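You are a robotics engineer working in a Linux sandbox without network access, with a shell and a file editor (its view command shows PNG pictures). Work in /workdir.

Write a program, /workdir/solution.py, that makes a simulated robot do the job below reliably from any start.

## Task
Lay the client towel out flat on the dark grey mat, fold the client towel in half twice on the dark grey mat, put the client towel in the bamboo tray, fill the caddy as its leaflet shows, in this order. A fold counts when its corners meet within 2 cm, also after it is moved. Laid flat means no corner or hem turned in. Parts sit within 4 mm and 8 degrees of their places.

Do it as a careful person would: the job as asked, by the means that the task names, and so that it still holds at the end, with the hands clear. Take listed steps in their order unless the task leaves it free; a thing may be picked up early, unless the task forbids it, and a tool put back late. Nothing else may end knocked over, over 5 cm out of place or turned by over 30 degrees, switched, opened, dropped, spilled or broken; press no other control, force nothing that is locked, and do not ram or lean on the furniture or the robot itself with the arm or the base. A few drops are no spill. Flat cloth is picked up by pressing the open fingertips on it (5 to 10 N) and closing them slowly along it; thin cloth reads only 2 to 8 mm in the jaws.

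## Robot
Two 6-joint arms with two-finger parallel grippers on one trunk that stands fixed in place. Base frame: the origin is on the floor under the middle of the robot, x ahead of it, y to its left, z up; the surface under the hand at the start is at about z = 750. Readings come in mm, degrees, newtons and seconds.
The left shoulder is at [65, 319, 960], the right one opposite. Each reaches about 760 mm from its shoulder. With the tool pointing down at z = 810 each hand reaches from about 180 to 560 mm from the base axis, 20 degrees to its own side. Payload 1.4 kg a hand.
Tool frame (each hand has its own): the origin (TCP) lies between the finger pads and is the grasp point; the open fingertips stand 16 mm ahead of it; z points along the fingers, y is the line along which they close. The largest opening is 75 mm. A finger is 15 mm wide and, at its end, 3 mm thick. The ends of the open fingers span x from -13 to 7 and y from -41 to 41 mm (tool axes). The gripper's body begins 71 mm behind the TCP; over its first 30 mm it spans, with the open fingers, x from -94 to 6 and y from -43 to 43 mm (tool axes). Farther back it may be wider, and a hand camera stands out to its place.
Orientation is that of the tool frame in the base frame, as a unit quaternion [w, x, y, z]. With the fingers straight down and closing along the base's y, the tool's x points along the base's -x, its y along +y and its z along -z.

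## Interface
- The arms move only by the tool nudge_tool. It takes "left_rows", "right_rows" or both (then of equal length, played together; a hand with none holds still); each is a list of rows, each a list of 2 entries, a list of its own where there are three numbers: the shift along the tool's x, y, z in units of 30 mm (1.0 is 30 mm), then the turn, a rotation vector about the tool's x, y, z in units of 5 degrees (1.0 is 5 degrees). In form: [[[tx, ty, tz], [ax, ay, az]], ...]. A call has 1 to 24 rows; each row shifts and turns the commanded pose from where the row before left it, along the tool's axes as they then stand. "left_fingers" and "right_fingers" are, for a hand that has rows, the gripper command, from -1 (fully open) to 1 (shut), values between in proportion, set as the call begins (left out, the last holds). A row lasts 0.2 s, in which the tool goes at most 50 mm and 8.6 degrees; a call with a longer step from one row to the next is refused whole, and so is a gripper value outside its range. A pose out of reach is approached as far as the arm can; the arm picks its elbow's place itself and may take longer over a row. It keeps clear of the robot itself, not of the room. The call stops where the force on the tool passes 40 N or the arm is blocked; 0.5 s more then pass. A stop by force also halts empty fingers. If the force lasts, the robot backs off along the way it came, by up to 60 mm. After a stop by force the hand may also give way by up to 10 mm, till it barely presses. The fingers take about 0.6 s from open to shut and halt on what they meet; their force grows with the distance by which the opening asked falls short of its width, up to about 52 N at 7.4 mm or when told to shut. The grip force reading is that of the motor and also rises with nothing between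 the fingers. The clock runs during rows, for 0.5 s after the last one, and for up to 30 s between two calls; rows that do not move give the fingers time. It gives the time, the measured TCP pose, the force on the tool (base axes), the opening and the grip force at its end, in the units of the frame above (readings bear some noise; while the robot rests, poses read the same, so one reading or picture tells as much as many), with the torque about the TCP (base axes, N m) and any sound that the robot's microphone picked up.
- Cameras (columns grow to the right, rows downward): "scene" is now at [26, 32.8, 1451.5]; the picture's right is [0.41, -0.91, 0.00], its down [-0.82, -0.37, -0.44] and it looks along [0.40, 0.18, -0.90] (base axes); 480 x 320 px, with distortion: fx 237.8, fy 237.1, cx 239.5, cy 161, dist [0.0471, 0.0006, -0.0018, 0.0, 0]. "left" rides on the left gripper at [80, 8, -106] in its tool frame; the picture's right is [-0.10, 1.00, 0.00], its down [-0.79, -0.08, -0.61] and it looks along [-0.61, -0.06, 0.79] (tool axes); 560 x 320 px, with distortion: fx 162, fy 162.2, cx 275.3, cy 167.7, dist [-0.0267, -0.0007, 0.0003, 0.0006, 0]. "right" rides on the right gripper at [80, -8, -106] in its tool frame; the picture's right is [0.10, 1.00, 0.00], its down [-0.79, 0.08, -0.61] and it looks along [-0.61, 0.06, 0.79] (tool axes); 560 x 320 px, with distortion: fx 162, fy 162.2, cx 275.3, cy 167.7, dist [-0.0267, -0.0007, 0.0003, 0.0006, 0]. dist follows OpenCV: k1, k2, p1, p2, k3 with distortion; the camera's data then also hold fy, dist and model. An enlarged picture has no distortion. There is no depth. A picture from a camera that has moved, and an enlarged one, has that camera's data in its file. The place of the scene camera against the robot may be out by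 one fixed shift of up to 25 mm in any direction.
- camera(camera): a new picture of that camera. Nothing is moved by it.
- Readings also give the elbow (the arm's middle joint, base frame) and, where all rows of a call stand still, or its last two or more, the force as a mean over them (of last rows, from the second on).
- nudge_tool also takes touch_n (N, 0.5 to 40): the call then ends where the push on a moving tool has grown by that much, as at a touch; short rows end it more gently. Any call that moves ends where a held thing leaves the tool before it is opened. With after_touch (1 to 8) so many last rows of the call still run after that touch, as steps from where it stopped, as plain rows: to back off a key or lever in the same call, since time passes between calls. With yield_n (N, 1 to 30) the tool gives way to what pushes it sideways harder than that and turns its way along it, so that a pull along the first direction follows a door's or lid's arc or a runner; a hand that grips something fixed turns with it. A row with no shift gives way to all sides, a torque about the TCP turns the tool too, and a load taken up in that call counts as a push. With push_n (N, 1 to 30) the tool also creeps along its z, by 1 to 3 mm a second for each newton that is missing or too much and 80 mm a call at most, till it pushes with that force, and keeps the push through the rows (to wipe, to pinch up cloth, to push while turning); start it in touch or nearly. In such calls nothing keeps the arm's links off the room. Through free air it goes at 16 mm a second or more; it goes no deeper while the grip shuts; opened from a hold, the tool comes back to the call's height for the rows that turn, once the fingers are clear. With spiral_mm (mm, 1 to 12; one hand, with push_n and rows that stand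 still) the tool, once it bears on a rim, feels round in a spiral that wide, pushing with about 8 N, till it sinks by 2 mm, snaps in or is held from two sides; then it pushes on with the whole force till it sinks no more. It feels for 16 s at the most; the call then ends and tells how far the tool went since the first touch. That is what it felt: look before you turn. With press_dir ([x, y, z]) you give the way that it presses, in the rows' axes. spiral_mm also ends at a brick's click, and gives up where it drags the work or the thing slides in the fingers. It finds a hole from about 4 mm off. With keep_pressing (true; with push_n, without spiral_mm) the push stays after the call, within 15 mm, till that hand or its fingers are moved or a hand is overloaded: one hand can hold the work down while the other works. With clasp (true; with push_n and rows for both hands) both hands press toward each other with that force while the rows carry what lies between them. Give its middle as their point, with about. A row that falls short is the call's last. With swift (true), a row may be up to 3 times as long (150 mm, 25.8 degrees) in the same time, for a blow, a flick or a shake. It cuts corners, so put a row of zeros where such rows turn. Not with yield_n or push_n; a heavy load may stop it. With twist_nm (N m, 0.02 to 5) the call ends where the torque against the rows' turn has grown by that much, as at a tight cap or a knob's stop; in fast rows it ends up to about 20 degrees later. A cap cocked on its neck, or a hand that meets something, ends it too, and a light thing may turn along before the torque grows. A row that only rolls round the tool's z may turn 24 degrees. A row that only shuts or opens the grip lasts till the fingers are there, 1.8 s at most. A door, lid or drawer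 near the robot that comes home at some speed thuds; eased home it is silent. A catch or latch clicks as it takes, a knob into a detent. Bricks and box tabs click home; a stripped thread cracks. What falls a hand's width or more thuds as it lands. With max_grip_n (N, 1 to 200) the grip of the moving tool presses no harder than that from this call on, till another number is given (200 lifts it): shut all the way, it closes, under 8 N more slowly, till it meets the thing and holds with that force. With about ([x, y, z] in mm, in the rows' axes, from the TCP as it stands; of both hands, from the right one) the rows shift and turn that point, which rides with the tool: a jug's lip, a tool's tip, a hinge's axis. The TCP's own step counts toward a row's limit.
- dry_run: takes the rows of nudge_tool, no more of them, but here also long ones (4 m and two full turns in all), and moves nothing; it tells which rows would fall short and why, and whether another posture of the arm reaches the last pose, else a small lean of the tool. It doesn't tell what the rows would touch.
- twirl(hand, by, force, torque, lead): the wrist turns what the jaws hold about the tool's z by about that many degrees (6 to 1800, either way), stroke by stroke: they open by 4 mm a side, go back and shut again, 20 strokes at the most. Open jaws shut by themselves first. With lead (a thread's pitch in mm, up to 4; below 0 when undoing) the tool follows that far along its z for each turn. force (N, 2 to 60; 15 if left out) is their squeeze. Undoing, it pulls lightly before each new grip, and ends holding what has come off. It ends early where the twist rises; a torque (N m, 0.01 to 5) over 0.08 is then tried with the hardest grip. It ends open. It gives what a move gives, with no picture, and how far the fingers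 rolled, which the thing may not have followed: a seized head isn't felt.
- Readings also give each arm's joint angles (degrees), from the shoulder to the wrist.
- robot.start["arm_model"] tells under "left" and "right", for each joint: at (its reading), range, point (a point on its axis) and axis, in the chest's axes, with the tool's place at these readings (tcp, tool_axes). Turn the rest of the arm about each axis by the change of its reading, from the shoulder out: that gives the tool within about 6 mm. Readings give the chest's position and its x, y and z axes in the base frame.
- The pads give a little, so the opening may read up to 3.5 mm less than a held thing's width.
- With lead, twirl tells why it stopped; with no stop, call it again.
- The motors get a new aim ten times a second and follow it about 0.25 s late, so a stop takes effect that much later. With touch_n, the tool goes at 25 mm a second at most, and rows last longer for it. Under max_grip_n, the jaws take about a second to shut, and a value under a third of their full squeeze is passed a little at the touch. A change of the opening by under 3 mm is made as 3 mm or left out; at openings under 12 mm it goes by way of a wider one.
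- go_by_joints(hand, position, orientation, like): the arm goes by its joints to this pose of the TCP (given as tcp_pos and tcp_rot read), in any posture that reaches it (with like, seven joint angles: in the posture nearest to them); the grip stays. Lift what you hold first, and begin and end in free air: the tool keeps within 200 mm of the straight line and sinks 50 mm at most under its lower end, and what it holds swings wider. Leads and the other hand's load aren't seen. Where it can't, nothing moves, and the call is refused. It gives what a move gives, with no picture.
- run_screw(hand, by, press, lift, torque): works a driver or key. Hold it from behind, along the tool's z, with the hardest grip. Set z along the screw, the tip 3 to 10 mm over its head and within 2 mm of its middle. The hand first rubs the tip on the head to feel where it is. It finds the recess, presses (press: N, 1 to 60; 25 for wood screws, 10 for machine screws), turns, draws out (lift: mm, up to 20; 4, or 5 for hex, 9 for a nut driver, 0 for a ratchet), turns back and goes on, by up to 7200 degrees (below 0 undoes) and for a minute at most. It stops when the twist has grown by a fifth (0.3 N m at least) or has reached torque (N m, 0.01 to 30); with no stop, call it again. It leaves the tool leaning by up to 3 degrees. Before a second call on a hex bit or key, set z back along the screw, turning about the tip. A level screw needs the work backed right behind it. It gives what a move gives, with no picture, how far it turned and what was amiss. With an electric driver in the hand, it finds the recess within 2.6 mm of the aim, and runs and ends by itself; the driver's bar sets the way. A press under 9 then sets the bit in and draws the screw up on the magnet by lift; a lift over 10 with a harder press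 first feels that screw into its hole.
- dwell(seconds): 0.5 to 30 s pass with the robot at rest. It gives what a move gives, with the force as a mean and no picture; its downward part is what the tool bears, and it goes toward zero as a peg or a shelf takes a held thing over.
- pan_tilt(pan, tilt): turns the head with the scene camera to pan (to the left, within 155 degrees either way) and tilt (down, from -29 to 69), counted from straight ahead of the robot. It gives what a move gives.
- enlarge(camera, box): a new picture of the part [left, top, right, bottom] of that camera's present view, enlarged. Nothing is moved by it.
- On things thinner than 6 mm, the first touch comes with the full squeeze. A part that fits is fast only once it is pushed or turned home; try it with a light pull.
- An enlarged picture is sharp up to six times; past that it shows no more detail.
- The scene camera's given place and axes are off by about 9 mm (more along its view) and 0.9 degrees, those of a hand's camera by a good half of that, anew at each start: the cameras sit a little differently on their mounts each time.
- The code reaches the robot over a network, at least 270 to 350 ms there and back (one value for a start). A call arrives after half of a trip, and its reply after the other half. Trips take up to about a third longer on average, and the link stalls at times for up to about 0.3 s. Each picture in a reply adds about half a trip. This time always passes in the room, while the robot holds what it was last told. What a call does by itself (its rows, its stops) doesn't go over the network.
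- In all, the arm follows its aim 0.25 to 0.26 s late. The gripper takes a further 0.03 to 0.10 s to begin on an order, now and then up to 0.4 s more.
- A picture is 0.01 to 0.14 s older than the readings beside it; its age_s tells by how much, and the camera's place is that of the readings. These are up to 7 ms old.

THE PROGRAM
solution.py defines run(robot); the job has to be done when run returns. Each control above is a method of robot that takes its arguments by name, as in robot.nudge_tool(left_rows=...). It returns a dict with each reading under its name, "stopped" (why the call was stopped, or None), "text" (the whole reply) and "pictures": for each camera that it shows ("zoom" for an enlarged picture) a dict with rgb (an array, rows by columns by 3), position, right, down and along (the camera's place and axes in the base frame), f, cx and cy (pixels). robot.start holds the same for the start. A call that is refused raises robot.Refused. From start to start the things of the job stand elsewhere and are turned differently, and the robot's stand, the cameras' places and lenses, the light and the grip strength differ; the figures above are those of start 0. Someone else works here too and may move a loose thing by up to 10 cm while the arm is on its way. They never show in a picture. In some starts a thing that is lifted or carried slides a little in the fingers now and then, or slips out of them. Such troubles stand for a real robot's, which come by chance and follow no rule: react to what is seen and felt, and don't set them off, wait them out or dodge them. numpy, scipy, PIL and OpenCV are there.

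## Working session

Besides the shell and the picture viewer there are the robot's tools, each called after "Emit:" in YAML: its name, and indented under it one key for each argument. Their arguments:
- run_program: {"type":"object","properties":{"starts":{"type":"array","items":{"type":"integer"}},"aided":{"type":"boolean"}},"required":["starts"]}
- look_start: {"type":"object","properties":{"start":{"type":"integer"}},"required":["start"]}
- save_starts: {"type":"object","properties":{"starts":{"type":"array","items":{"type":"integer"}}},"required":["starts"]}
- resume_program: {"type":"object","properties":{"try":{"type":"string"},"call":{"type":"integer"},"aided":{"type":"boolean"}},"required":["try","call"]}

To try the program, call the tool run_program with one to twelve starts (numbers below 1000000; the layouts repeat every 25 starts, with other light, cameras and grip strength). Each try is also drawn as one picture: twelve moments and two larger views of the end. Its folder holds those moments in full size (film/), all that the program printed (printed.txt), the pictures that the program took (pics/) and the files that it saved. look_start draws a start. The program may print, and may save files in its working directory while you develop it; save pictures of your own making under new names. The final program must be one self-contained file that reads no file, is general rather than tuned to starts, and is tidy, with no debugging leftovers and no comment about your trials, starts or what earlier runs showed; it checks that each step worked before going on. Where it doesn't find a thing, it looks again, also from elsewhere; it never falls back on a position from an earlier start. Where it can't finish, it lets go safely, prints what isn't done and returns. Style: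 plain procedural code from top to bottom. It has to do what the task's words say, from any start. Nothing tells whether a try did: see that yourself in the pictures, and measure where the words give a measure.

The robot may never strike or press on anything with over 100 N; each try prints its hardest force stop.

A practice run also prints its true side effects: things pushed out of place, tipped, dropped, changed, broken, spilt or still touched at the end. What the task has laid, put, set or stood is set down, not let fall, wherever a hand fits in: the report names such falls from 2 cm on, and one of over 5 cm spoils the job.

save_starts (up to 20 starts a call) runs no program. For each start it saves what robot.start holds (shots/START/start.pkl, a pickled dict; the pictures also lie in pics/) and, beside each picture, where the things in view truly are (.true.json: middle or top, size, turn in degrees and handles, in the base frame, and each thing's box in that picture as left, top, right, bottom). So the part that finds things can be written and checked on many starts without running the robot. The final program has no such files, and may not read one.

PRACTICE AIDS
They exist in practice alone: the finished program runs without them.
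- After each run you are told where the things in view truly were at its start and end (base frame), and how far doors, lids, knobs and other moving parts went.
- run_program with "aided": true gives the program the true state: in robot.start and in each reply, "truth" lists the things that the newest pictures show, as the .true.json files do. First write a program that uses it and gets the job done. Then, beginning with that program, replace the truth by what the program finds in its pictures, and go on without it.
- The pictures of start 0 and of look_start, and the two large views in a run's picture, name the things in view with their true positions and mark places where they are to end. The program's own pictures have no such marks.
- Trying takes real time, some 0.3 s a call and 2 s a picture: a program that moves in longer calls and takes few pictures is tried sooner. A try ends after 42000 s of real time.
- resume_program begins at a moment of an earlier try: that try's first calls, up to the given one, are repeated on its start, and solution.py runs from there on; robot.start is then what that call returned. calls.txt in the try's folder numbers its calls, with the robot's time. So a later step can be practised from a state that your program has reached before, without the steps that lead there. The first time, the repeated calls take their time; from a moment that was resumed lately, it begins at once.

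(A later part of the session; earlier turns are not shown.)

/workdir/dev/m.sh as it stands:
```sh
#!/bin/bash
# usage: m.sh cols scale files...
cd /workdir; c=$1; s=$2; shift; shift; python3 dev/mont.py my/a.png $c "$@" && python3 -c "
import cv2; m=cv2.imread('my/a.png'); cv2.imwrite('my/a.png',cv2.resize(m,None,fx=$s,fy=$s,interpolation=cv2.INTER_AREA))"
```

```bash
cd /workdir && cat src/p1_core.py src/p3_motion.py src/p4_grip.py
```

```text
"""Spread and fold the client towel, lay it in the tray, then fill the manicure caddy.

Lengths are in mm, angles in degrees, poses are 4 x 4 matrices. The "world" frame is the base frame as fixed by
the mat in the scene camera. The arms' readings differ from it; that difference is learnt from the hand cameras.
"""
from itertools import chain, combinations

import cv2
import numpy as np
from scipy.ndimage import gaussian_filter1d, maximum_filter1d, minimum_filter1d
from scipy.optimize import least_squares
from scipy.spatial.transform import Rotation

TABLE_Z = 750.0
BOARD_Z = 758.0
TRAY_Z = 763.5  # where its rounded rim shows as an edge
CADDY_Z = 782.0
HOLE_Z = 764.0
TRAVEL_Z = 900.0
CARRY_Z = 935.0
MAT_SIZE = (390, 470)
TRAY_SIZE = (270, 220)
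BOARD_SIZE = (320, 200)
CADDY_SIZE = (184, 98)
HOLE_RADIUS = 15.4
HOLES = np.array([[-69, 24], [-23, 24], [23, 24], [69, 24], [-50, -24], [0, -24], [50, -24]], float)

SIDE = {"left": 1, "right": -1}
JOINT_RANGE = np.array([[-148, 173], [-88, 118], [2, 175], [-88, 88], [2, 178], [-118, 118]], float)
UPPER_ARM, FOREARM, WRIST_LINK = 264.0, 252.3, 74.1
FINGER = ((16, -8, 3), (-15, -30, 9), (-42, -52, 18), (-71, -94, 30))  # along the tool: z, rear edge x, thickness
GRIPPER_BODY = np.array([[x, y, z] for x, z, half in ((-94, -71, 45), (6, -71, 45), (-120, -155, 40), (103, -101, 19)) for y in (-half, half)])
UP = np.array([0.0, 0.0, 1.0])

S = {}  # all that is known about the robot and the room


class Failed(Exception):
    """A step could not be done."""


# ---------------------------------------------------------------- geometry

def unit(v):
    v = np.asarray(v, float)
    return v / (np.linalg.norm(v, axis=-1, keepdims=True) + 1e-12)


def length(v):
    return np.linalg.norm(v, axis=-1)


def heading(v):
    return np.degrees(np.arctan2(v[1], v[0]))


def direction(angle):
    return np.array([np.cos(np.radians(angle)), np.sin(np.radians(angle))])


def wrap(angle):
    return (angle + 180) % 360 - 180


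def at_height(xy, z):
    xy = np.asarray(xy, float)[..., :2]
    return np.concatenate([xy, np.full(xy.shape[:-1] + (1,), float(z))], -1)


def turn(vector):
    return cv2.Rodrigues(np.radians(np.asarray(vector, float)))[0]


def turn_vector(R):
    return Rotation.from_matrix(R).as_rotvec(degrees=True)


def pose(position, R=None):
    T = np.eye(4)
    T[:3, 3] = position
    if R is not None:
        T[:3, :3] = R
    return T


def flat_pose(place, z):
    return pose([place[0], place[1], z], turn([0, 0, place[2]]))


def tool_pose(position, yaw, pitch=0.0, roll=0.0):
    """Fingers down and the camera facing along yaw; pitch swings the fingertips forward."""
    return pose(position, turn([0, 0, yaw]) @ np.diag([-1.0, 1, -1]) @ turn([0, -pitch, 0]) @ turn([roll, 0, 0]))


def apply(T, points):
    return np.asarray(points, float) @ T[:3, :3].T + T[:3, 3]


def shifted(T, by):
    return pose(T[:3, 3] + by, T[:3, :3])


def offset(T, change):
    """T shifted by change[:3] and turned about its own origin by change[3:], both in the base's axes."""
    return pose(T[:3, 3] + change[:3], turn(change[3:6]) @ T[:3, :3])


def difference(A, B):
    """The change that takes A to B."""
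    return np.r_[B[:3, 3] - A[:3, 3], turn_vector(B[:3, :3] @ A[:3, :3].T)]


# ---------------------------------------------------------------- the arms and the errors of their readings

def solve_arm(hand, T):
    """Joint angles for a tool pose, the room left to their limits (negative: out of reach) and the links' frames."""
    side, R = SIDE[hand], T[:3, :3]
    foot = np.array([60.0, 300 * side, 960])
    wrist = T[:3, 3] - R @ [44.3, 0, 166.3]
    out = unit((wrist - foot) * [1, 1, 0])
    across = np.array([-out[1], out[0], 0])
    link = unit(R[:, 2] - across * (R[:, 2] @ across))
    link_angle = np.arctan2(link @ out, link[2]) % (2 * np.pi)
    level = out * link[2] - UP * (link @ out)
    shoulder, knuckle = foot + 20 * out, wrist - WRIST_LINK * link
    span = length(knuckle - shoulder)
    bend = np.arccos(np.clip((span ** 2 - UPPER_ARM ** 2 - FOREARM ** 2) / (2 * UPPER_ARM * FOREARM), -1, 1))
    lean = (np.arctan2((knuckle - shoulder) @ out, (knuckle - shoulder)[2])
            - np.arctan2(FOREARM * np.sin(bend), UPPER_ARM + FOREARM * np.cos(bend)))
    swing = np.arccos(np.clip(-side * R[:, 2] @ across, -1, 1))
    spin = side * np.arctan2(level @ R[:, 1], level @ R[:, 0])
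    joints = np.degrees([-side * np.arctan2(out[1], out[0]), lean, bend, link_angle - lean - bend, swing, spin])
    joints += [0, 0, 13.76, -13.76, 0, 0]
    room = min((joints - JOINT_RANGE[:, 0]).min(), (JOINT_RANGE[:, 1] - joints).min(), UPPER_ARM + FOREARM - 2.5 - span)
    elbow = shoulder + UPPER_ARM * (out * np.sin(lean) + UP * np.cos(lean))
    frames = [(foot, np.array([[1.0, 0, 0], [0, 0, -1], [0, 1, 0]]))]
    for origin, angle in ((shoulder, 0), (elbow, lean), (knuckle, lean + bend)):
        frames.append((origin, np.c_[out, across, UP] @ turn([0, np.degrees(angle), 0])))
    frames += [(wrist, np.c_[link, level, across]), (wrist, R[:, [1, 2, 0]])]
    return joints, room, frames


def error_terms(hand, T):
    """How a typical flaw of each link would displace the tool at the read pose T (each joint turns about y)."""
    joints, _, frames = solve_arm(hand, T)
    blocks = []
    for (origin, R), shift, tilt, zero in zip(frames, (20, 3, 3, 3, 2, 2), (1, .5, .5, .5, .5, .8), (2, 1.5, 1.5, 3, 2, 2)):
        axes = R * [tilt, zero, tilt]
        lever = np.radians(np.cross(axes.T, T[:3, 3] - origin).T)
        blocks.append(np.block([[R * shift, lever], [np.zeros((3, 3)), axes]]))
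    return joints, np.hstack(blocks)


def error_covariance(a, b):
    nearness = np.exp(-0.5 * np.sum(((a[0] - b[0]) / [30, 30, 40, 40, 40, 90]) ** 2))
    play = np.array([.6, .6, .4, .12, .12, .15]) * (a is b)
    return a[1] @ b[1].T + np.diag(nearness * np.array([2, 2, 2, .25, .25, .25]) ** 2 + play ** 2)


def learn_error(hand, T, weights, values):
    """Add a sighting: at the read pose T, weights @ error = values, with noise of unit size."""
    seen = S["sightings"][hand]
    seen.append((error_terms(hand, T), weights, values))
    K = np.block([[wa @ error_covariance(a, b) @ wb.T for b, wb, _ in seen] for a, wa, _ in seen])
    S["error_fit"][hand] = np.linalg.inv(K + np.eye(len(K))), np.concatenate([v for _, _, v in seen])


def expected_error(hand, T):
    """Mean and covariance of the change from the read pose T to the pose in the world."""
    here, seen = error_terms(hand, T), S["sightings"][hand]
    if not seen:
        return np.zeros(6), error_covariance(here, here)
    inverse, values = S["error_fit"][hand]
    k = np.hstack([error_covariance(here, there) @ weights.T for there, weights, _ in seen])
    gain = k @ inverse
    return gain @ values, error_covariance(here, here) - gain @ k.T


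def to_world(hand, T):
    return offset(T, expected_error(hand, T)[0])


def to_reading(hand, T):
    guess = offset(T, -expected_error(hand, T)[0])
    return offset(T, -expected_error(hand, guess)[0])


def read_pose(hand):
    w, x, y, z = S["reply"][hand + "_tcp_rot"]
    return pose(S["reply"][hand + "_tcp_pos"], Rotation.from_quat([x, y, z, w]).as_matrix())


def hand_pose(hand):
    return to_world(hand, read_pose(hand))


def opening(hand):
    return S["reply"][hand + "_width"]


# ---------------------------------------------------------------- moving the arms

def act(control, **arguments):
    try:
        reply = getattr(S["robot"], control)(**arguments)
    except S["robot"].Refused as refusal:
        raise Failed("a call was refused: %s" % refusal)
    if "left_tcp_pos" in reply:
        S["reply"] = reply
    record(control, arguments, reply)  # dev
    return reply


def outward(hand, position):
    """The heading from an arm's foot to a position."""
    return heading(np.asarray(position)[:2] - [60, 300 * SIDE[hand]])


def leaning_pose(point, yaw, lean=(0, 0), ahead=0.0):
    """The tool turned to yaw, its fingertips swung towards the vector lean; point lies ahead of the TCP."""
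    R = turn([lean[1], -lean[0], 0]) @ tool_pose(UP, yaw)[:3, :3]
    return pose(point - ahead * R[:, 2], R)


def yaw_and_lean(hand, T):
    """The reverse of leaning_pose, with the yaw counted as the wrist has to turn."""
    lean = unit(T[:2, 2]) * np.degrees(np.arccos(np.clip(-T[2, 2], -1, 1)))
    out = outward(hand, T[:3, 3])
    return np.r_[out + wrap(heading(-turn([-lean[1], lean[0], 0]) @ T[:3, 0]) - out), lean]


def blend(hand, A, B, share):
    angles = (1 - share) * yaw_and_lean(hand, A) + share * yaw_and_lean(hand, B)
    return leaning_pose((1 - share) * A[:3, 3] + share * B[:3, 3], angles[0], angles[1:])


def in_reach(hand, T, margin=3.0):
    return solve_arm(hand, to_reading(hand, T))[1] > margin


def lean_until(hand, T, good):
    """T, leaning outward about the fingertips as far as it takes to become good."""
    yaw, *lean = yaw_and_lean(hand, T)
    tip = apply(T, [0, 0, 16])
    out = outward(hand, tip)
    for extra in range(85):
        T = leaning_pose(tip, np.clip(yaw, out - 125 + extra, out + 125 - extra), lean + extra * direction(out), 16)
        if good(T):
            return T
    raise Failed("the %s arm cannot reach that far" % hand)


def eased(hand, T):
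    error = expected_error(hand, T)[0]
    return lean_until(hand, T, lambda P: solve_arm(hand, offset(P, -error))[1] > 3)


def plan_rows(ways, step, soft):
    """The commanded poses, row by row, that take the hands through their commanded poses together."""
    aims = {hand: [S["aim"][hand]] for hand in ways}
    for stations in zip(*ways.values()):
        legs = {hand: (aims[hand][-1], T) for hand, T in zip(ways, stations)}
        count = int(max(max(length(B[:3, 3] - A[:3, 3]) / step, length(yaw_and_lean(hand, B) - yaw_and_lean(hand, A)) / 5.5)
                        for hand, (A, B) in legs.items())) + 1
        for hand, (A, B) in legs.items():
            aims[hand] += [lean_until(hand, blend(hand, A, B, (k + 1) / count), lambda T: solve_arm(hand, T)[1] > -0.5)
                           for k in range(count)]
    while soft and max(length(poses[-1][:3, 3] - poses[-2][:3, 3]) for poses in aims.values()) > 0.8:
        for hand, poses in aims.items():
            poses.insert(-1, blend(hand, poses[-2], poses[-1], 0.5))
    return aims


def move(paths, step=30, hold=0, width=None, soft=False, **options):
    """Take one or both hands through poses in the world, if soft with a slow end. Returns whether they met a touch."""
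    paths = {hand: path if isinstance(path, list) else [path] for hand, path in paths.items()}
    if min(apply(T, GRIPPER_BODY)[:, 2].min() for path in paths.values() for T in path) < TABLE_Z + 3:
        raise Failed("the gripper's body would meet the table")
    ways = {hand: [offset(to_reading(hand, T), S["trim"][hand]) for T in path] for hand, path in paths.items()}
    aims = {hand: poses + poses[-1:] * hold for hand, poses in plan_rows(ways, step, soft).items()}
    for _ in range(12):
        arguments, played = dict(options), min(25, *map(len, aims.values())) - 1
        if played == 0:
            return False
        for hand, poses in aims.items():
            steps = [np.linalg.inv(A) @ B for A, B in zip(poses, poses[1:played + 1])]
            arguments[hand + "_rows"] = [[(D[:3, 3] / 30).tolist(), (turn_vector(D[:3, :3]) / 5).tolist()] for D in steps]
            if width is not None:
                arguments[hand + "_fingers"] = float(1 - width / 37.5)
        reply = act("nudge_tool", **arguments)
        for hand, poses in aims.items():
            S["aim"][hand], S["goal"][hand] = poses[played], paths[hand][-1]
        if reply["stopped"] or "push_n" in options or "out of reach" in reply["text"]:
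            reached = max([follow_stop(hand, poses[:played + 1], bool(reply["stopped"]) or "push_n" in options) for hand, poses in aims.items()])
            played = min(played, reached + 1) if "out of reach" in reply["text"] else played
            for hand in aims:
                if reply[hand + "_joint angles"][3] < 8:  # the elbow has passed its straight position
                    set_joints(hand)
        if reply["stopped"]:
            if "as much as was asked" not in reply["stopped"] and "spiral_mm" not in options:
                raise Failed("a move was stopped: " + reply["stopped"])
            return True
        aims = plan_rows({hand: poses[played + 1:] for hand, poses in aims.items()}, step + 5, False)
    raise Failed("an arm cannot follow its way")


def follow_stop(hand, aims, by_touch):
    """Work out where the commanded pose has ended up when a call did not simply play its rows. Gives the row it got to."""
    here = read_pose(hand)
    row, near = min(((k + round(share), blend(hand, aims[k], aims[k + 1], share)) for k in reversed(range(len(aims) - 1))
                     for share in (1, .75, .5, .25, 0)), key=lambda option: length(difference(option[1], here)))
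    S["aim"][hand] = shifted(near, by_touch * UP * (here[2, 3] - near[2, 3]))
    S["goal"][hand] = to_world(hand, offset(S["aim"][hand], -S["trim"][hand]))
    S["adrift"][hand] = True
    return row


def set_joints(hand):
    """Put the arm, elbow up, exactly where it is meant to be commanded to."""
    x, y, z, w = Rotation.from_matrix(S["aim"][hand][:3, :3]).as_quat()
    act("go_by_joints", hand=hand, position=S["aim"][hand][:3, 3].tolist(), orientation=[w, x, y, z],
        like=np.insert(solve_arm(hand, S["aim"][hand])[0], 2, 0).tolist())
    S["adrift"][hand] = False


def shift(hands, by, **options):
    return move({hand: shifted(S["goal"][hand], by) for hand in hands}, **options)


def settle(hands, tolerance=1.5, tries=3):
    """Trim the commands until the soft joints have really brought the hands to their goals."""
    for _ in range(tries):
        misses = {hand: difference(hand_pose(hand), S["goal"][hand]) for hand in hands}
        off = [hand for hand in hands if length(misses[hand][:3]) > tolerance or length(misses[hand][3:]) > 1.5 * tolerance]
        if not off:
            return
        for hand in off:
            S["trim"][hand] = np.clip(S["trim"][hand] + 0.9 * misses[hand], -TRIM_LIMIT, TRIM_LIMIT)
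        shift(off, 0, hold=1)


def steady(hand):
    """Give a far stretched arm time to stop swinging."""
    for _ in range(3 if S["reply"][hand + "_joint angles"][3] < 72 else 0):
        before = read_pose(hand)
        act("dwell", seconds=0.5)
        if length(difference(before, read_pose(hand))[:3]) < 0.4:
            return
        note("      swinging", difference(before, read_pose(hand))[:3], S["reply"][hand + "_joint angles"])  # dev


def come_down(hand, T, point, tolerance):
    """Bring a point of the tool exactly to its place. The same run-in is repeated, so that friction acts the same each time."""
    for gain in (1, 0.7, 0.5, 0):
        if S["goal"][hand][2, 3] < T[2, 3] + 8:
            move({hand: shifted(T, 12 * UP)}, step=7)
        move({hand: [shifted(T, z * UP) for z in (8, 4, 0)]}, step=14, soft=True)
        steady(hand)
        miss = apply(T, point) - apply(hand_pose(hand), point)
        note("   come", -miss, true_miss())  # dev
        if length(miss * [1, 1, 0.5]) < tolerance:
            return
        if length(miss) > 14:
            raise Failed("something is in the %s hand's way" % hand)
        S["trim"][hand] = np.clip(S["trim"][hand] + gain * difference(hand_pose(hand), T), -TRIM_LIMIT, TRIM_LIMIT)


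def travel(hand, T, width=None, z=TRAVEL_Z):
    """Bring a hand to a pose over everything that stands on the table: up, across and down."""
    start = S["goal"][hand]
    S["trim"][hand] = np.zeros(6)
    if start[2, 3] < z - 1:
        move({hand: raised(hand, start, z)})
    if S["adrift"][hand]:
        set_joints(hand)
    start, above = S["goal"][hand], raised(hand, T, z)
    foot, path = np.array([60, 300 * SIDE[hand]]), []
    for share in np.linspace(0, 1, 2 + int(abs(outward(hand, above[:3, 3]) - outward(hand, start[:3, 3])) / 25))[1:]:
        angle, radius = ((1 - share) * a + share * b for a, b in ([outward(hand, P[:3, 3]) for P in (start, above)],
                                                                  [length(P[:2, 3] - foot) for P in (start, above)]))
        path.append(blend(hand, start, above, share))
        path[-1][:2, 3] = foot + radius * direction(angle)
    move({hand: [eased(hand, P) for P in path + [T]]}, step=42, width=width, soft=True)


def raised(hand, T, z):
    return eased(hand, shifted(T, UP * max(0, z - T[2, 3])))


def drawn_back(T, z):
    """T drawn back along the fingers to a height, so that the hand's camera has T's place in view."""
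    rise = max(0, z - T[2, 3])
    back = -T[:2, 2] * rise / max(-T[2, 2], 0.3)
    return shifted(T, at_height(unit(back) * min(length(back), 70), rise))


def park(hands=("right", "left")):
    """Take the hands out of the scene camera's view of the table."""
    for hand in hands:
        if length(difference(S["goal"][hand], PARKED[hand])) > 5:
            travel(hand, PARKED[hand])


TRIM_LIMIT = np.array([15, 15, 15, 3, 3, 3])
PARKED = {"left": tool_pose([60, 620, 980], 90), "right": tool_pose([290, -330, 980], 0)}


# ---------------------------------------------------------------- looking

def look(camera):
    if camera != "scene":
        steady(camera)
    view = prepare(camera, act("camera", camera=camera)["pictures"][camera])
    keep(view)  # dev
    return view


def zoom(view, points, least=0):
    """An enlarged picture of the part of a view that holds the points."""
    size = np.array(view["rgb"].shape[1::-1])
    pixels = np.clip(project(view, np.reshape(points, (-1, 3))), 0, size)
    half = size / 2 * np.clip(max((np.ptp(pixels, axis=0) / size).max(), least / size[0]), 1 / 6, 1)
    middle = np.clip((pixels.min(0) + pixels.max(0)) / 2, half, size - half)
    reply = act("enlarge", camera=view["camera"], box=[int(v) for v in np.r_[middle - half, middle + half]])
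    close = prepare(view["camera"], reply["pictures"]["zoom"])
    keep(close)  # dev
    return close


def box_around(name, margin):
    points, _, z = RIMS[name]
    return apply(flat_pose(S[name], z), at_height(SQUARE * (points[:, :2].max(0) + margin), 0))


SQUARE = np.array([[-1.0, -1], [1, -1], [1, 1], [-1, 1]])


def survey_table():
    """Find the mat, the tray and the caddy with the scene camera, and correct that camera by them."""
    park()
    for pan, tilt in ((32, 56), (24, 52), (40, 58), (30, 62)):
        act("pan_tilt", pan=pan, tilt=tilt)
        view, scores = look("scene"), []
        for name, yaws, cell, band in (("mat", range(-10, 11), 3, 8), ("tray", range(-90, 90, 3), 3, 6),
                                       ("caddy", range(-180, 180, 4), 2.5, 5)):
            S[name], score = search_flat(view, name, yaws, cell, band)
            scores.append(score)
        note("survey", S["mat"], S["tray"], S["caddy"], np.array(scores) * 100)  # dev
        if min(scores) > 0.2 and fit_scene_camera([zoom(view, box_around(name, 25)) for name in ("mat", "tray", "caddy")]):
            map_regions(prepare("scene", view))
            return
    raise Failed("the mat, the tray and the caddy were not all found")


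def find_again(view, name):
    """Follow the tray or the caddy to where it now stands, with the scene camera."""
    place, score = search_flat(view, name, S[name][2] + np.arange(-60, 61, 4), 2.5, 5)
    note("again", name, S[name], place, score)  # dev
    if score < 0.15:
        raise Failed("the %s is not in sight" % name)
    S[name] = place
    close = zoom(view, box_around(name, 25))
    S[name] = place + fit_edges([close], lambda change: (close["pose"], {name: place + change}),
                                np.diag([5.0, 5, 3]) ** 2, (9, 6, 4, 3))[0]


def calibrate_hand(hand, stations):
    """Take pictures from several poses over the mat to learn the camera's seat and the arm's errors."""
    views, changes = [], []
    for x, y, z, yaw, pitch in stations:
        travel(hand, tool_pose([x, y, z], yaw, pitch), width=75)
        views.append(look(hand))
        changes.append(fit_camera_mount(zoom(views[-1], hand_pose(hand)[:3, 3], least=170), opening(hand)))
    changes = np.array([change for change in changes if change is not None])
    if len(changes) == 0:
        raise Failed("the %s hand's fingertips do not show" % hand)
    agreeing = max((changes[length(changes - change) < 3] for change in changes), key=len)
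    S["mount"][hand] = offset(S["given_mount"][hand], np.median(agreeing, 0))
    views.sort(key=lambda view: -fit_hand(view)[0])
    if sum(locate_hand(view) for view in views) < 150:
        raise Failed("the %s hand could not be located" % hand)

# ---------------------------------------------------------------- room for the gripper

def gripper_points(width):
    """Points all over the fingers, the gripper's body, its camera and the wrist, in the tool's frame."""
    levels, backs, thicknesses = np.array(FINGER, float)[::-1].T
    points = [[x, sign * (width / 2 + y), z] for z in range(16, -72, -8) for sign in (1, -1)
              for x in np.linspace(7, np.interp(z, levels, backs), 3 + (16 - z) // 12) for y in (0, np.interp(z, levels, thicknesses))]
    points += [[x, y, z] for x in range(-94, 7, 20) for y in range(-45, 46, 18) for z in (-71, -100, -130)]
    points += [[x, y, z] for x, z in ((50, -120), (77, -108), (90, -101), (103, -116)) for y in (-19, 0, 19)]
    points += [[*(80 * direction(angle) - [44, 0]), z] for angle in range(0, 360, 20) for z in (-155, -225)]
    return np.array(points)


def obstacles(but=()):
    """All that a hand must not touch, apart from the table: boxes (pose, half sizes), cylinders (pose, radius and half height)."""
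    solids = [("stand", pose([S["stand"], 0, 800]), [168, 420, 93]),
              ("board", flat_pose(S["board"], BOARD_Z - 8), [BOARD_SIZE[0] / 2, BOARD_SIZE[1] / 2, 8]),
              ("caddy", flat_pose(S["caddy"], CADDY_Z - 16), [CADDY_SIZE[0] / 2, CADDY_SIZE[1] / 2, 16])]
    for side in np.array([[1, 0], [-1, 0], [0, 1], [0, -1]]):
        middle = at_height(side * TRAY_SIZE / 2 - 3 * side, 0)
        solids.append(("tray", flat_pose(S["tray"], TABLE_Z + 10) @ pose(middle), [*np.where(side, 3, np.divide(TRAY_SIZE, 2)), 10]))
    for name, T in S["parts"].items():
        heights, radii = PROFILES[PARTS[name][0]]
        for low, high, radius in ((0, heights[4], radii[:4].max()), (heights[4], heights[-1], radii[4:].max())):
            solids.append((name, T @ pose(UP * (low + high) / 2), [radius, (high - low) / 2]))
    if S["heap"] is not None:
        middle, size, angle = cv2.minAreaRect(S["heap"].astype(np.float32))
        solids.append(("towel", flat_pose([*middle, angle], TABLE_Z), [size[0] / 2 - 10, size[1] / 2 - 10, 60]))
    return [(T, half) for name, T, half in solids if name not in but]


def clearance(points, solids):
    """The least distance of the points from the solids, negative inside."""
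    least = np.inf
    for T, half in solids:
        local = (points - T[:3, 3]) @ T[:3, :3]
        gap = abs(local if len(half) == 3 else np.stack([length(local[..., :2]), local[..., 2]], -1)) - half
        least = np.minimum(least, (length(np.maximum(gap, 0)) + np.minimum(gap.max(-1), 0)).min(-1))
    return least


def arm_balls(hand, T):
    """The middles and radii of balls that fill an arm and its gripper."""
    error = expected_error(hand, T)[0]
    joints = [origin + error[:3] for origin, _ in solve_arm(hand, shifted(T, -error[:3]))[2][1:5]] + [apply(T, [-44, 0, -120])]
    links = np.concatenate([np.linspace(a, b, 10) for a, b in zip(joints, joints[1:])])
    gripper = apply(T, [point for point in gripper_points(opening(hand)) if point[2] > -140])
    return np.r_[links, gripper], np.r_[np.full(len(links), 36), np.full(len(gripper), 3)]


def arms_apart(poses):
    """The gap between the two arms."""
    (a, radii_a), (b, radii_b) = (arm_balls(hand, T) for hand, T in poses.items())
    return (length(a[:, None] - b) - radii_a[:, None] - radii_b).min()
```

```bash
cd /workdir && grep -n "^def " dev/p5_old2.txt && python3 - <<'E'
import re
s=open('runs/039_start1/solution.py').read()
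for name in ('lay_out','fold_lengthwise','end_of','fold_across','load_tray','first_fold','second_fold','pinch','let_go'):
    m=re.search(r'^def %s\(.*?(?=^def |\Z)'%name,s,re.S|re.M)
    if m: print(m.group(0))
print(re.findall(r'^def (\w*fold\w*)',s,re.M))
E
```

```text
8:def towel_outline(view, z):
23:def find_tips(outline):
31:def see_towel(tag="", z=TABLE_Z + 4, camera="scene"):
41:def hem_share(view, a, b):
54:def free_hems(towel):
66:def corners_of(outline):
72:def lies_flat(towel):
82:def cloth_pose(hand, xy, yaw, freedom=90):
100:def plan_pinch(hand, start, yaw, end=None, rotation=0, freedom=90):
114:def pinch(hand, T, width=70, thickness=5):
130:def holds_cloth(hand):
134:def check_hold(hands):
140:def inside(tip):
144:def take_both(points, yaws, ends, width=70, freedom=90):
154:def fingertips(hand):
158:def aloft(hand, xy, height, yaw, lean=(0, 0)):
163:def let_go(hands, width):
168:def smooth_down(lasts, width, pull):
176:def lay_out(lasts, depth, run_in):
201:def work_edge():
206:def across_mat(x, inset, span):
213:def spread_by_diagonal(towel, attempt):
238:def spread_by_hem(right, left, away):
246:def spread_neatly(right, left):
255:def put_towel_down(trouble):
265:def spread_towel():
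294:def fold_lengthwise(middles):
303:def end_of(towel, sign, aside):
315:def fold_crosswise(strip):
335:def slide_stack(stack, xy):
345:def slide_tray(place):
370:def make_room():
376:def frame_around(outline):
384:def load_tray(stack):
402:def shake_out(towel):
def lay_out(lasts, depth, run_in):
    """Lift the towel till it hangs by depth from the hands, and draw it down on to the table.

    The hands come to their last poses from the far end of the vector run_in."""
    hands = list(lasts)
    first, last = ({hand: yaw_and_lean(hand, poses[hand]) for hand in hands} for poses in (S["goal"], lasts))
    starts, ends = (np.array([apply(poses[hand], [0, 0, 16])[:2] for hand in hands]) for poses in (S["goal"], lasts))
    was, along = starts[-1] - starts[0], ends[-1] - ends[0]
    before = np.r_[starts.mean(0), length(was), heading(along) + wrap(heading(was) - heading(along))]
    after = np.r_[ends.mean(0) + run_in, length(along), heading(along)]
    paths = {hand: [raised(hand, S["goal"][hand], TABLE_Z + 80)] for hand in hands}
    for share, height in ((0, 0.75 * depth), (0, depth + 30), (1 / 3, depth + 40), (2 / 3, depth + 40), (1, depth + 25)):
        x, y, span, angle = before + share * (after - before)
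        for hand, sign in zip(hands, (-1, 1)):
            yaw, *lean = first[hand] + share * (last[hand] - first[hand])
            paths[hand].append(aloft(hand, [x, y] + sign * span / 2 * direction(angle), height, yaw, np.multiply(lean, span < 250)))
    move(paths, step=22, hold=5)
    v = look("scene"); tw("sheet"); save("sheet", zoom(v, [at_height(e + run_in + 70 * q, z) for e in ends for q in SQUARE for z in (750, 800 + depth)])); note("F", S["reply"]["left_ft_force"], S["reply"]["right_ft_force"], opening("left"), opening("right"), *[difference(S["goal"][h], hand_pose(h))[:3] for h in hands])  # dev
    check_hold(hands)
    way = (length(run_in) - 10, depth + 5), (depth - 30, depth - 25), (60, 50), (20, 20), (0, 12)
    move({hand: [aloft(hand, end + ahead * unit(run_in), height, last[hand][0], last[hand][1:] * (ahead < 100 or span < 250))
                 for ahead, height in way] for hand, end in zip(hands, ends)}, step=18, soft=True)
    settle(hands, 3, 2)



def fold_lengthwise(middles):
    """Lift the towel by the middles of its short hems, so that its halves hang together, and lay it down open side first."""
    along = unit(middles[1] - middles[0])
    points = middles + 22 * np.array([along, -along])
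    yaws = [heading(along) + DEV.get("skew", 0)] * 2
    lasts = take_both(points, yaws, across_mat(50, 22, length(points[1] - points[0])), 60, 0)
    lay_out(lasts, 130, (-210, 0))
    let_go(list(lasts), 50)



def end_of(towel, sign, aside):
    """A point on the right (sign -1) or left (1) end of the folded towel, some way in from its open side; and its yaw."""
    outline = towel["outline"]
    corner = outline[np.argmax(outline @ [-1, sign])]
    edge = outline[(abs(outline[:, 0] - corner[0]) < 25) & (abs(sign * (corner[1] - outline[:, 1]) - 70) < 50)]
    slope, base = np.polyfit(edge[:, 1], edge[:, 0], 1)
    yaw = -np.degrees(np.arctan(slope))
    axes = direction(yaw + np.array([0, 90]))
    local, depth = outline @ axes, base * axes[0, 0] + aside
    return axes @ [depth, sign * (sign * local[abs(local[:, 0] - depth + 15) < 25, 1]).max()], yaw



def load_tray(stack):
    """Pinch all the layers together next to their corners, draw the folded towel over the tray's rim and set it down there."""
    start, yaw = end_of(stack, -1, DEV.get("caside", 68))
    tail = DEV.get("tail", 48)
    pinch("right", plan_pinch("right", start + tail * direction(yaw + 90), yaw, freedom=0)[0], 75, 20)
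    hv("c1", "right"); gaps("cpinched")  # dev
    start, end = fingertips("right")[:2], S["tray"][:2] - [0, 100 - tail]
    if DEV.get("hang"):
        path = ((start, 60), (start + [0, 60], 160), (end + [0, 150], 160), (end + [0, 140], 135), (end + [0, 70], 90), (end + [0, 20], 45), (end, 20))
    else:
        path = ((start - [0, 30], 55), (end + [0, 25], 55), (end, 20))
    move({"right": [aloft("right", xy, height, 0) for xy, height in path]}, step=12, soft=True)
    settle(["right"], 2)
    hv("c2", "right"); gaps("carried"); note("w", opening("right"))  # dev
    check_hold(["right"])
    let_go(["right"], 75)



def pinch(hand, T, width=70, thickness=5):
    """Press the open fingertips on the cloth and close them along it."""
    travel(hand, shifted(T, 90 * UP), width=75)
    locate_hand(look(hand))
    move({hand: shifted(T, (17 + thickness) * UP)}, width=width, soft=True)
    settle([hand], 2)
    move({hand: shifted(T, -12 * UP)}, step=4, touch_n=6)
    a = difference(T, hand_pose(hand))[:3]  # dev
    down = (-T[2, :3]).tolist()
    shift([hand], 0, hold=3, push_n=DEV.get("push", 7), press_dir=down, keep_pressing=True)
    b = difference(T, hand_pose(hand))[:3]  # dev
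    shift([hand], 0, hold=7, width=0, push_n=DEV.get("push", 7), press_dir=down, max_grip_n=200)
    note("pinch", hand, T[:3, 3], yaw_and_lean(hand, T), a, b, "shut", difference(T, hand_pose(hand))[:3], "w", opening(hand))  # dev
    check_hold([hand])



def let_go(hands, width):
    shift(hands, 0, hold=2, width=width)
    shift(hands, 50 * UP, step=15)



['fold_lengthwise', 'fold_crosswise']
```

```bash
cd /workdir && python3 - <<'E'
import re
s=open('runs/039_start1/solution.py').read()
for name in ('fold_crosswise','take_both','spread_towel'):
    m=re.search(r'^def %s\(.*?(?=^def |\Z)'%name,s,re.S|re.M)
    if m: print(m.group(0))
E
grep -h "GAPS" runs/039_start*/log.txt | cut -c1-150 | head -50; cat dev/gl.sh dev/sh.sh dev/grid.py; grep -n "def back_off" -A14 src/p7_parts.py
```

```text
def fold_crosswise(strip):
    """Pinch the strip's left end and turn it over on to the right end like a page."""
    aside, over = DEV.get("aside", 55), DEV.get("over", 0)
    start, yaw = end_of(strip, 1, aside)
    way = direction(yaw - 90)
    pinch("left", aloft("left", start + 40 * way, 0, yaw))
    gaps("f2pinched")  # dev
    move({"left": [aloft("left", start + far * way, height, yaw) for far, height in ((45, 40), (85, 100), (150, 122))]}, step=14)
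    check_hold(["left"])
    end, yaw = end_of(see_towel("mid", TABLE_Z + 7), -1, aside)
    note("ENDS", start, end, yaw, "w", opening("left"))  # dev
    way = direction(yaw - 90)
    move({"left": [aloft("left", end + (over - short) * way, height, yaw) for short, height in ((195, 122), (135, 95), (95, 58), (80, 30))]}, step=14, soft=True)
    settle(["left"], 2)
    check_hold(["left"])
    gaps("f2laid")  # dev
    shift(["left"], at_height(32 * way, 0), step=11, width=75, hold=2)
    shift(["left"], at_height(53 * way, 4), step=8)



def take_both(points, yaws, ends, width=70, freedom=90):
    """Pinch the towel with the right and the left hand. Gives the poses in which to let it go at the ends."""
    rotation = wrap(heading(ends[1] - ends[0]) - heading(points[1] - points[0]))
    plans = {hand: plan_pinch(hand, *place, rotation, freedom) for hand, *place in zip(("right", "left"), points, yaws, ends)}
    for hand in plans:
        note("plan", hand, rotation, yaw_and_lean(hand, plans[hand][0]), yaw_and_lean(hand, plans[hand][1]))  # dev
        pinch(hand, plans[hand][0], width)
    return {hand: plans[hand][1] for hand in plans}



def spread_towel():
    """Lay the towel out flat on the mat. Gives the middles of its short hems."""
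    hem_tries, mishaps, away = 0, 0, False
    for _ in range(16):
        park()
        towel = see_towel("state")
        if lies_flat(towel):
            corners = corners_of(towel["outline"])
            smooth, held = (corners[[0, 3]], corners[[1, 2]])[::1 if away else -1]
            return smooth + 145 * unit(held - smooth)
        hems = free_hems(towel) if towel["share"] > (0.7 if hem_tries else 0.35) and hem_tries < 4 else []
        note("hems", [(round(s, 2), a["at"].round(), b["at"].round()) for s, a, b in hems[:3]])  # dev
        hem_tries = hem_tries + 1 if hems and hems[0][0] > 0.3 else 0
        try:
            if hem_tries:
                _, right, left = hems[0]
                away = (towel["outline"].mean(0) - right["at"]) @ direction(heading(left["at"] - right["at"]) + 90) > 0
                spread_by_hem(right, left, away)
            else:
                spread_by_diagonal(towel, mishaps)
        except Failed as trouble:
            hem_tries, mishaps = 2 * hem_tries, mishaps + 1
            put_towel_down(trouble)
    raise Failed("the towel does not lie flat")



247|568s GAPS fold1 [318.  49. 753.] [-12.  -3.] [-7. -8.] [ -1. 389.] z [3. 6. 8. 4.] max 392.0
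257|589s GAPS f2pinched [313.  64. 753.] [-11.  -3.] [-6. -5.] [  8. 368.] z [3. 6. 8. 3.] max 371.0
265|604s GAPS f2laid [314.  66. 753.] [-12.  -2.] [-8. -2.] [  2. 110.] z [ 3.  6. 31. 27.] max 113.0
274|618s GAPS fold2 [313.  69. 753.] [-11.  -3.] [ -3. -14.] [-4.  6.] z [ 3.  7. 15. 22.] max 14.0
295|656s GAPS cpinched [325.  95. 757.] [ -4. -15.] [  3. -15.] [-7. -1.] z [ 7.  5. 20. 45.] max 16.0
302|671s GAPS carried [ 349. -294.  758.] [ -3. -18.] [  3. -14.] [-5. -5.] z [ 8.  7. 22. 48.] max 19.0
310|680s GAPS tray [ 353. -313.  757.] [-11. -15.] [  5. -12.] [ -7. -15.] z [ 7.  7.  8. 31.] max 27.0
260|634s GAPS fold1 [276.  17. 753.] [6. 5.] [-5.  4.] [ -7. 384.] z [ 3. 11. 11.  4.] max 388.0
269|656s GAPS f2pinched [272.  38. 753.] [6. 3.] [-4.  9.] [  5. 342.] z [ 3. 10. 19.  8.] max 351.0
276|669s GAPS f2laid [275.  37. 753.] [5. 3.] [-4.  8.] [ 9. 88.] z [ 3. 10. 41. 31.] max 96.0
285|683s GAPS fold2 [275.  37. 753.] [5. 3.] [ -7. -20.] [13.  9.] z [ 3.  9. 14. 21.] max 21.0
305|720s GAPS cpinched [290.  50. 753.] [5. 2.] [  2. -15.] [6. 9.] z [ 3. 18. 13. 46.] max 15.0
312|735s GAPS carried [ 292. -289.  757.] [11. -7.] [ -4. -10.] [17. -5.] z [ 7. 24. 20. 55.] max 20.0
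320|743s GAPS tray [ 292. -289.  757.] [  4. -19.] [-4. -3.] [  6. -23.] z [ 7. 12.  7. 38.] max 26.0
461|1050s GAPS fold1 [318.  37. 753.] [-16.   2.] [-14.   3.] [ -8. 390.] z [3. 5. 5. 4.] max 394.0
471|1072s GAPS f2pinched [313.  60. 753.] [-16.   3.] [20. 17.] [ 12. 356.] z [ 3.  6. 29.  3.] max 374.0
478|1085s GAPS f2laid [315.  57. 753.] [-16.   2.] [ 3. 16.] [ 15. 105.] z [ 3.  5. 44. 24.] max 123.0
486|1097s GAPS fold2 [315.  57. 753.] [-16.   2.] [-13. -26.] [10. 22.] z [ 3.  7. 15. 22.] max 33.0
506|1134s GAPS cpinched [320.  74. 753.] [-9. -1.] [ -9. -41.] [10. 40.] z [ 3. 16. 15. 61.] max 45.0
514|1153s GAPS carried [ 391. -107.  768.] [ -65. -198.] [-11. -44.] [ -38. -165.] z [18. 10. 13. 70.] max 215.0
522|1162s GAPS tray [ 390. -100.  757.] [ -69. -182.] [-11. -18.] [ -47. -207.] z [ 7.  7.  8. 28.] max 232.0
743|1754s GAPS fold1 [306.  70. 753.] [-11.  -1.] [-7. -2.] [ -7. 389.] z [3. 7. 7. 3.] max 390.0
753|1777s GAPS f2pinched [302.  86. 753.] [-10.  -1.] [-1.  5.] [ 26. 377.] z [3. 7. 8. 3.] max 384.0
760|1790s GAPS f2laid [301.  89. 753.] [-11.  -0.] [ 1. -4.] [ 11. 121.] z [ 3.  7. 41. 28.] max 123.0
768|1804s GAPS fold2 [301.  89. 753.] [-11.  -0.] [  0. -14.] [-8.  8.] z [ 3.  8. 14. 20.] max 14.0
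789|1843s GAPS cpinched [310. 114. 753.] [-5. -9.] [ -1. -13.] [ 4. -3.] z [ 3. 20. 21. 39.] max 16.0
797|1864s GAPS carried [ 322. -299.  766.] [ 0. -8.] [ -8. -13.] [18. -5.] z [16. 41. 36. 51.] max 21.0
805|1873s GAPS tray [ 329. -323.  757.] [-10.  -3.] [ -3. -13.] [ 3. -2.] z [ 7. 13. 17. 25.] max 16.0
620|1474s GAPS fold1 [288.  49. 753.] [-19.   1.] [-8. -5.] [-24. 387.] z [3. 3. 9. 3.] max 388.0
630|1497s GAPS f2pinched [284.  66. 753.] [-18.   2.] [16. 13.] [ -7. 362.] z [ 3.  3. 25. 20.] max 375.0
637|1510s GAPS f2laid [285.  63. 753.] [-17.   2.] [16. 14.] [ -8. 107.] z [ 3.  3. 41. 32.] max 122.0
645|1523s GAPS fold2 [289.  48. 753.] [-18.   1.] [-10. -20.] [-3. 15.] z [ 3.  4. 14. 22.] max 22.0
666|1562s GAPS cpinched [293.  67. 753.] [-16.   5.] [  2. -21.] [-11.  18.] z [ 3.  3. 12. 43.] max 21.0
674|1583s GAPS carried [ 320. -308.  758.] [-20.   8.] [ -1. -21.] [-16.  26.] z [ 8.  7. 17. 47.] max 31.0
682|1592s GAPS tray [ 320. -332.  758.] [-24.   7.] [  2. -19.] [-22.  16.] z [ 8.  7. 14. 26.] max 27.0
699|1616s GAPS fold1 [296.  91. 753.] [-12.   0.] [-7. -1.] [ -4. 390.] z [ 3. 11. 11.  3.] max 390.0
708|1637s GAPS f2pinched [290. 114. 753.] [-11.   0.] [15. 17.] [  5. 352.] z [ 3. 10.  8.  3.] max 370.0
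715|1650s GAPS f2laid [290. 115. 753.] [-12.   0.] [16. 18.] [-4. 98.] z [ 3. 10. 30. 26.] max 118.0
723|1663s GAPS fold2 [290. 115. 753.] [-12.   0.] [ -2. -14.] [-7.  8.] z [ 3.  8. 13. 20.] max 14.0
744|1702s GAPS cpinched [306. 144. 753.] [-12.   0.] [-0. -4.] [-8. -3.] z [ 3.  7. 12. 31.] max 12.0
751|1717s GAPS carried [ 326. -266.  770.] [ -7. -10.] [-6. -3.] [  2. -10.] z [20. 35. 39. 58.] max 14.0
759|1726s GAPS tray [ 327. -265.  772.] [-12. -35.] [-1. -4.] [-13. -40.] z [22.  7.  8. 20.] max 46.0
449|1026s GAPS fold1 [314.  64. 753.] [-14.  -1.] [-11.  -2.] [-15. 381.] z [3. 4. 8. 3.] max 382.0
459|1048s GAPS f2pinched [314.  77. 753.] [-14.  -2.] [5. 4.] [-12. 367.] z [ 3.  5. 10.  4.] max 373.0
467|1062s GAPS f2laid [319.  72. 753.] [-14.  -2.] [-1. -2.] [ -5. 118.] z [ 3.  5. 38. 30.] max 120.0
475|1075s GAPS fold2 [320.  72. 753.] [-15.  -1.] [   0. -117.] [ -5. 112.] z [ 3.  6. 15. 33.] max 117.0
494|1109s GAPS cpinched [327.  85. 753.] [-12.  -5.] [  5. -89.] [-3. 89.] z [ 3.  7. 16. 28.] max 94.0
502|1130s GAPS carried [ 338. -247.  757.] [  0. -48.] [ -6. -92.] [20. 36.] z [ 7.  7. 23. 34.] max 92.0
510|1138s GAPS tray [ 340. -249.  757.] [ -5. -36.] [  -8. -106.] [ 8. 41.] z [ 7.  7.  7. 34.] max 106.0
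264|590s GAPS fold1 [335.  38. 753.] [-15.   3.] [-8.  1.] [ -8. 391.] z [ 3.  7. 14.  3.] max 392.0
#!/bin/bash
cd /workdir; dev/lg.sh $1 "${2:-GAPS\|TROUBLE\|Error\|SHORT\|STOP\|s   [a-z] }" ${3:-170} | sed 's/  */ /g; s/\[ /[/g; s/\. / /g; s/\.\]/]/g; s/^\([0-9]*\)|[0-9]*s /\1 /; s/GAPS //; s/\.0$//; s/-0 /0 /g'
#!/bin/bash
# usage: sh.sh RUN cols scale [pattern]
cd /workdir; date +%T; r=$(printf %03d $1); dev/gl.sh $1 "${4:-GAPS\|apart\|pinch\|FLAT\|TOWEL state\|ENDS\|FRAME\|scoop\|smooth}\|CHECKP\|TROUBLE\|Error\|Failed\|SHORT\|STOP\|s   [a-z] "; dev/m.sh $2 $3 /workdir/runs/${r}_*/s_*.png
import sys,glob,cv2,numpy as np,os
run=int(sys.argv[1]); sc=float(sys.argv[2]); tags=sys.argv[3].split(','); skip=int(sys.argv[4]) if len(sys.argv)>4 else 0
if os.path.exists('my/a.png'): os.remove('my/a.png')
R=[]
for d in sorted(glob.glob('runs/%03d_*'%run),key=lambda d:int(d.split('start')[1])):
    if len(sys.argv)>5 and d.split('start')[1] not in sys.argv[5].split(','): continue
    F=sorted((f for f in glob.glob(d+'/s_*.png') if os.path.basename(f).split('_',2)[2][:-4] in tags),key=lambda f:int(os.path.basename(f).split('_')[1]))[skip:]; row=[]
    for f in F:
        m=cv2.resize(cv2.imread(f),(int(480*sc),int(320*sc)),interpolation=cv2.INTER_AREA); cv2.putText(m,d.split('start')[1]+' '+os.path.basename(f)[2:-4],(2,11),0,.4,(0,0,255)); row.append(m)
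    if row: R.append(row)
n=max(map(len,R)); Z=R[0][0]*0; R=[np.hstack(r+[Z]*(n-len(r))) for r in R]
k=max(1,1900//R[0].shape[1]); k=min(k,len(R)); R+=[R[0]*0]*(-len(R)%k)
cv2.imwrite('my/a.png',np.vstack([np.hstack(R[i:i+k]) for i in range(0,len(R),k)]))
260:def back_off(trouble):
261-    """After a mishap: open the hands where they are and raise them."""
262-    print("Looking again, because", trouble)
263-    note("TROUBLE", trouble)  # dev
264-    S["held"] = None
265-    for hand in SIDE:
266-        if S["goal"][hand][2, 3] < TRAVEL_Z or opening(hand) < 35:
267-            shift([hand], 0, hold=2, width=min(75, opening(hand) + 16))
268-            move({hand: raised(hand, S["goal"][hand], TRAVEL_Z)}, step=15)
269-
270-
271-def fill_caddy():
272-    mishaps = dict.fromkeys(PARTS, 0)
273-    for _ in range(14):
274-        find_parts()
```

```bash
cd /workdir && python3 dev/grid.py 64 0.66 fold2,k2a,k2b,tray,k3a,k3b 0 0,2,5,9,10 && python3 -c "
import cv2; m=cv2.imread('my/a.png'); print(m.shape); cv2.imwrite('my/a.png',m[:,:1900])"; grep -h "GAPS fold2\|GAPS tray" runs/064_start{0,2,5,9,10}/log.txt | cut -c1-130; sed -n 100,113p dev/p5_old2.txt
```

```text
(844, 1896, 3)
450|1009s GAPS fold2 [425. 423.] [22. 15.] [ 9. -7.] [18. 36.] z [ 3. 15. 17. 24.] max 40.0
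485|1084s GAPS tray [ 473. -151.] [-3.  7.] [2. 4.] [ 1. 16.] z [ 7. 13. 13. 23.] max 20.0
451|1042s GAPS fold2 [381. 455.] [-30.  15.] [-35.  11.] [3. 9.] z [ 3.  8. 36. 57.] max 38.0
485|1120s GAPS tray [ 420. -150.] [-33.  16.] [-60.  25.] [18. -9.] z [ 7. 13. 32. 31.] max 65.0
292|623s GAPS fold2 [440. 434.] [-10.  17.] [21. -9.] [-12.   4.] z [ 3.  8. 18. 25.] max 29.0
327|700s GAPS tray [ 460. -130.] [-8. 16.] [19. -4.] [-13. -10.] z [ 7. 12. 20. 28.] max 33.0
501|1118s GAPS fold2 [456. 326.] [-1.  7.] [17.  8.] [-41.  26.] z [ 3.  8. 28. 30.] max 49.0
534|1190s GAPS tray [ 489. -236.] [8. 3.] [7. 7.] [-30.  20.] z [ 7. 13. 15. 24.] max 42.0
def plan_pinch(hand, start, yaw, end=None, rotation=0, freedom=90):
    """The poses in which a hand pinches the cloth at start, square to yaw, and lets it go at end after turning by about rotation."""
    plans = []
    for wish in (yaw, yaw + 180):
        cost, first = cloth_pose(hand, start, wish, freedom)
        if first is not None:
            more, last = (0, None) if end is None else cloth_pose(hand, end, yaw_and_lean(hand, first)[0] + rotation, 2 * freedom)
            plans.append((cost + 0.7 * more, first, last))
    cost, first, last = min(plans, key=lambda plan: plan[0], default=(np.inf, None, None))
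    if cost == np.inf:
        raise Failed("the %s hand has no room at the towel" % hand)
    return first, last
```

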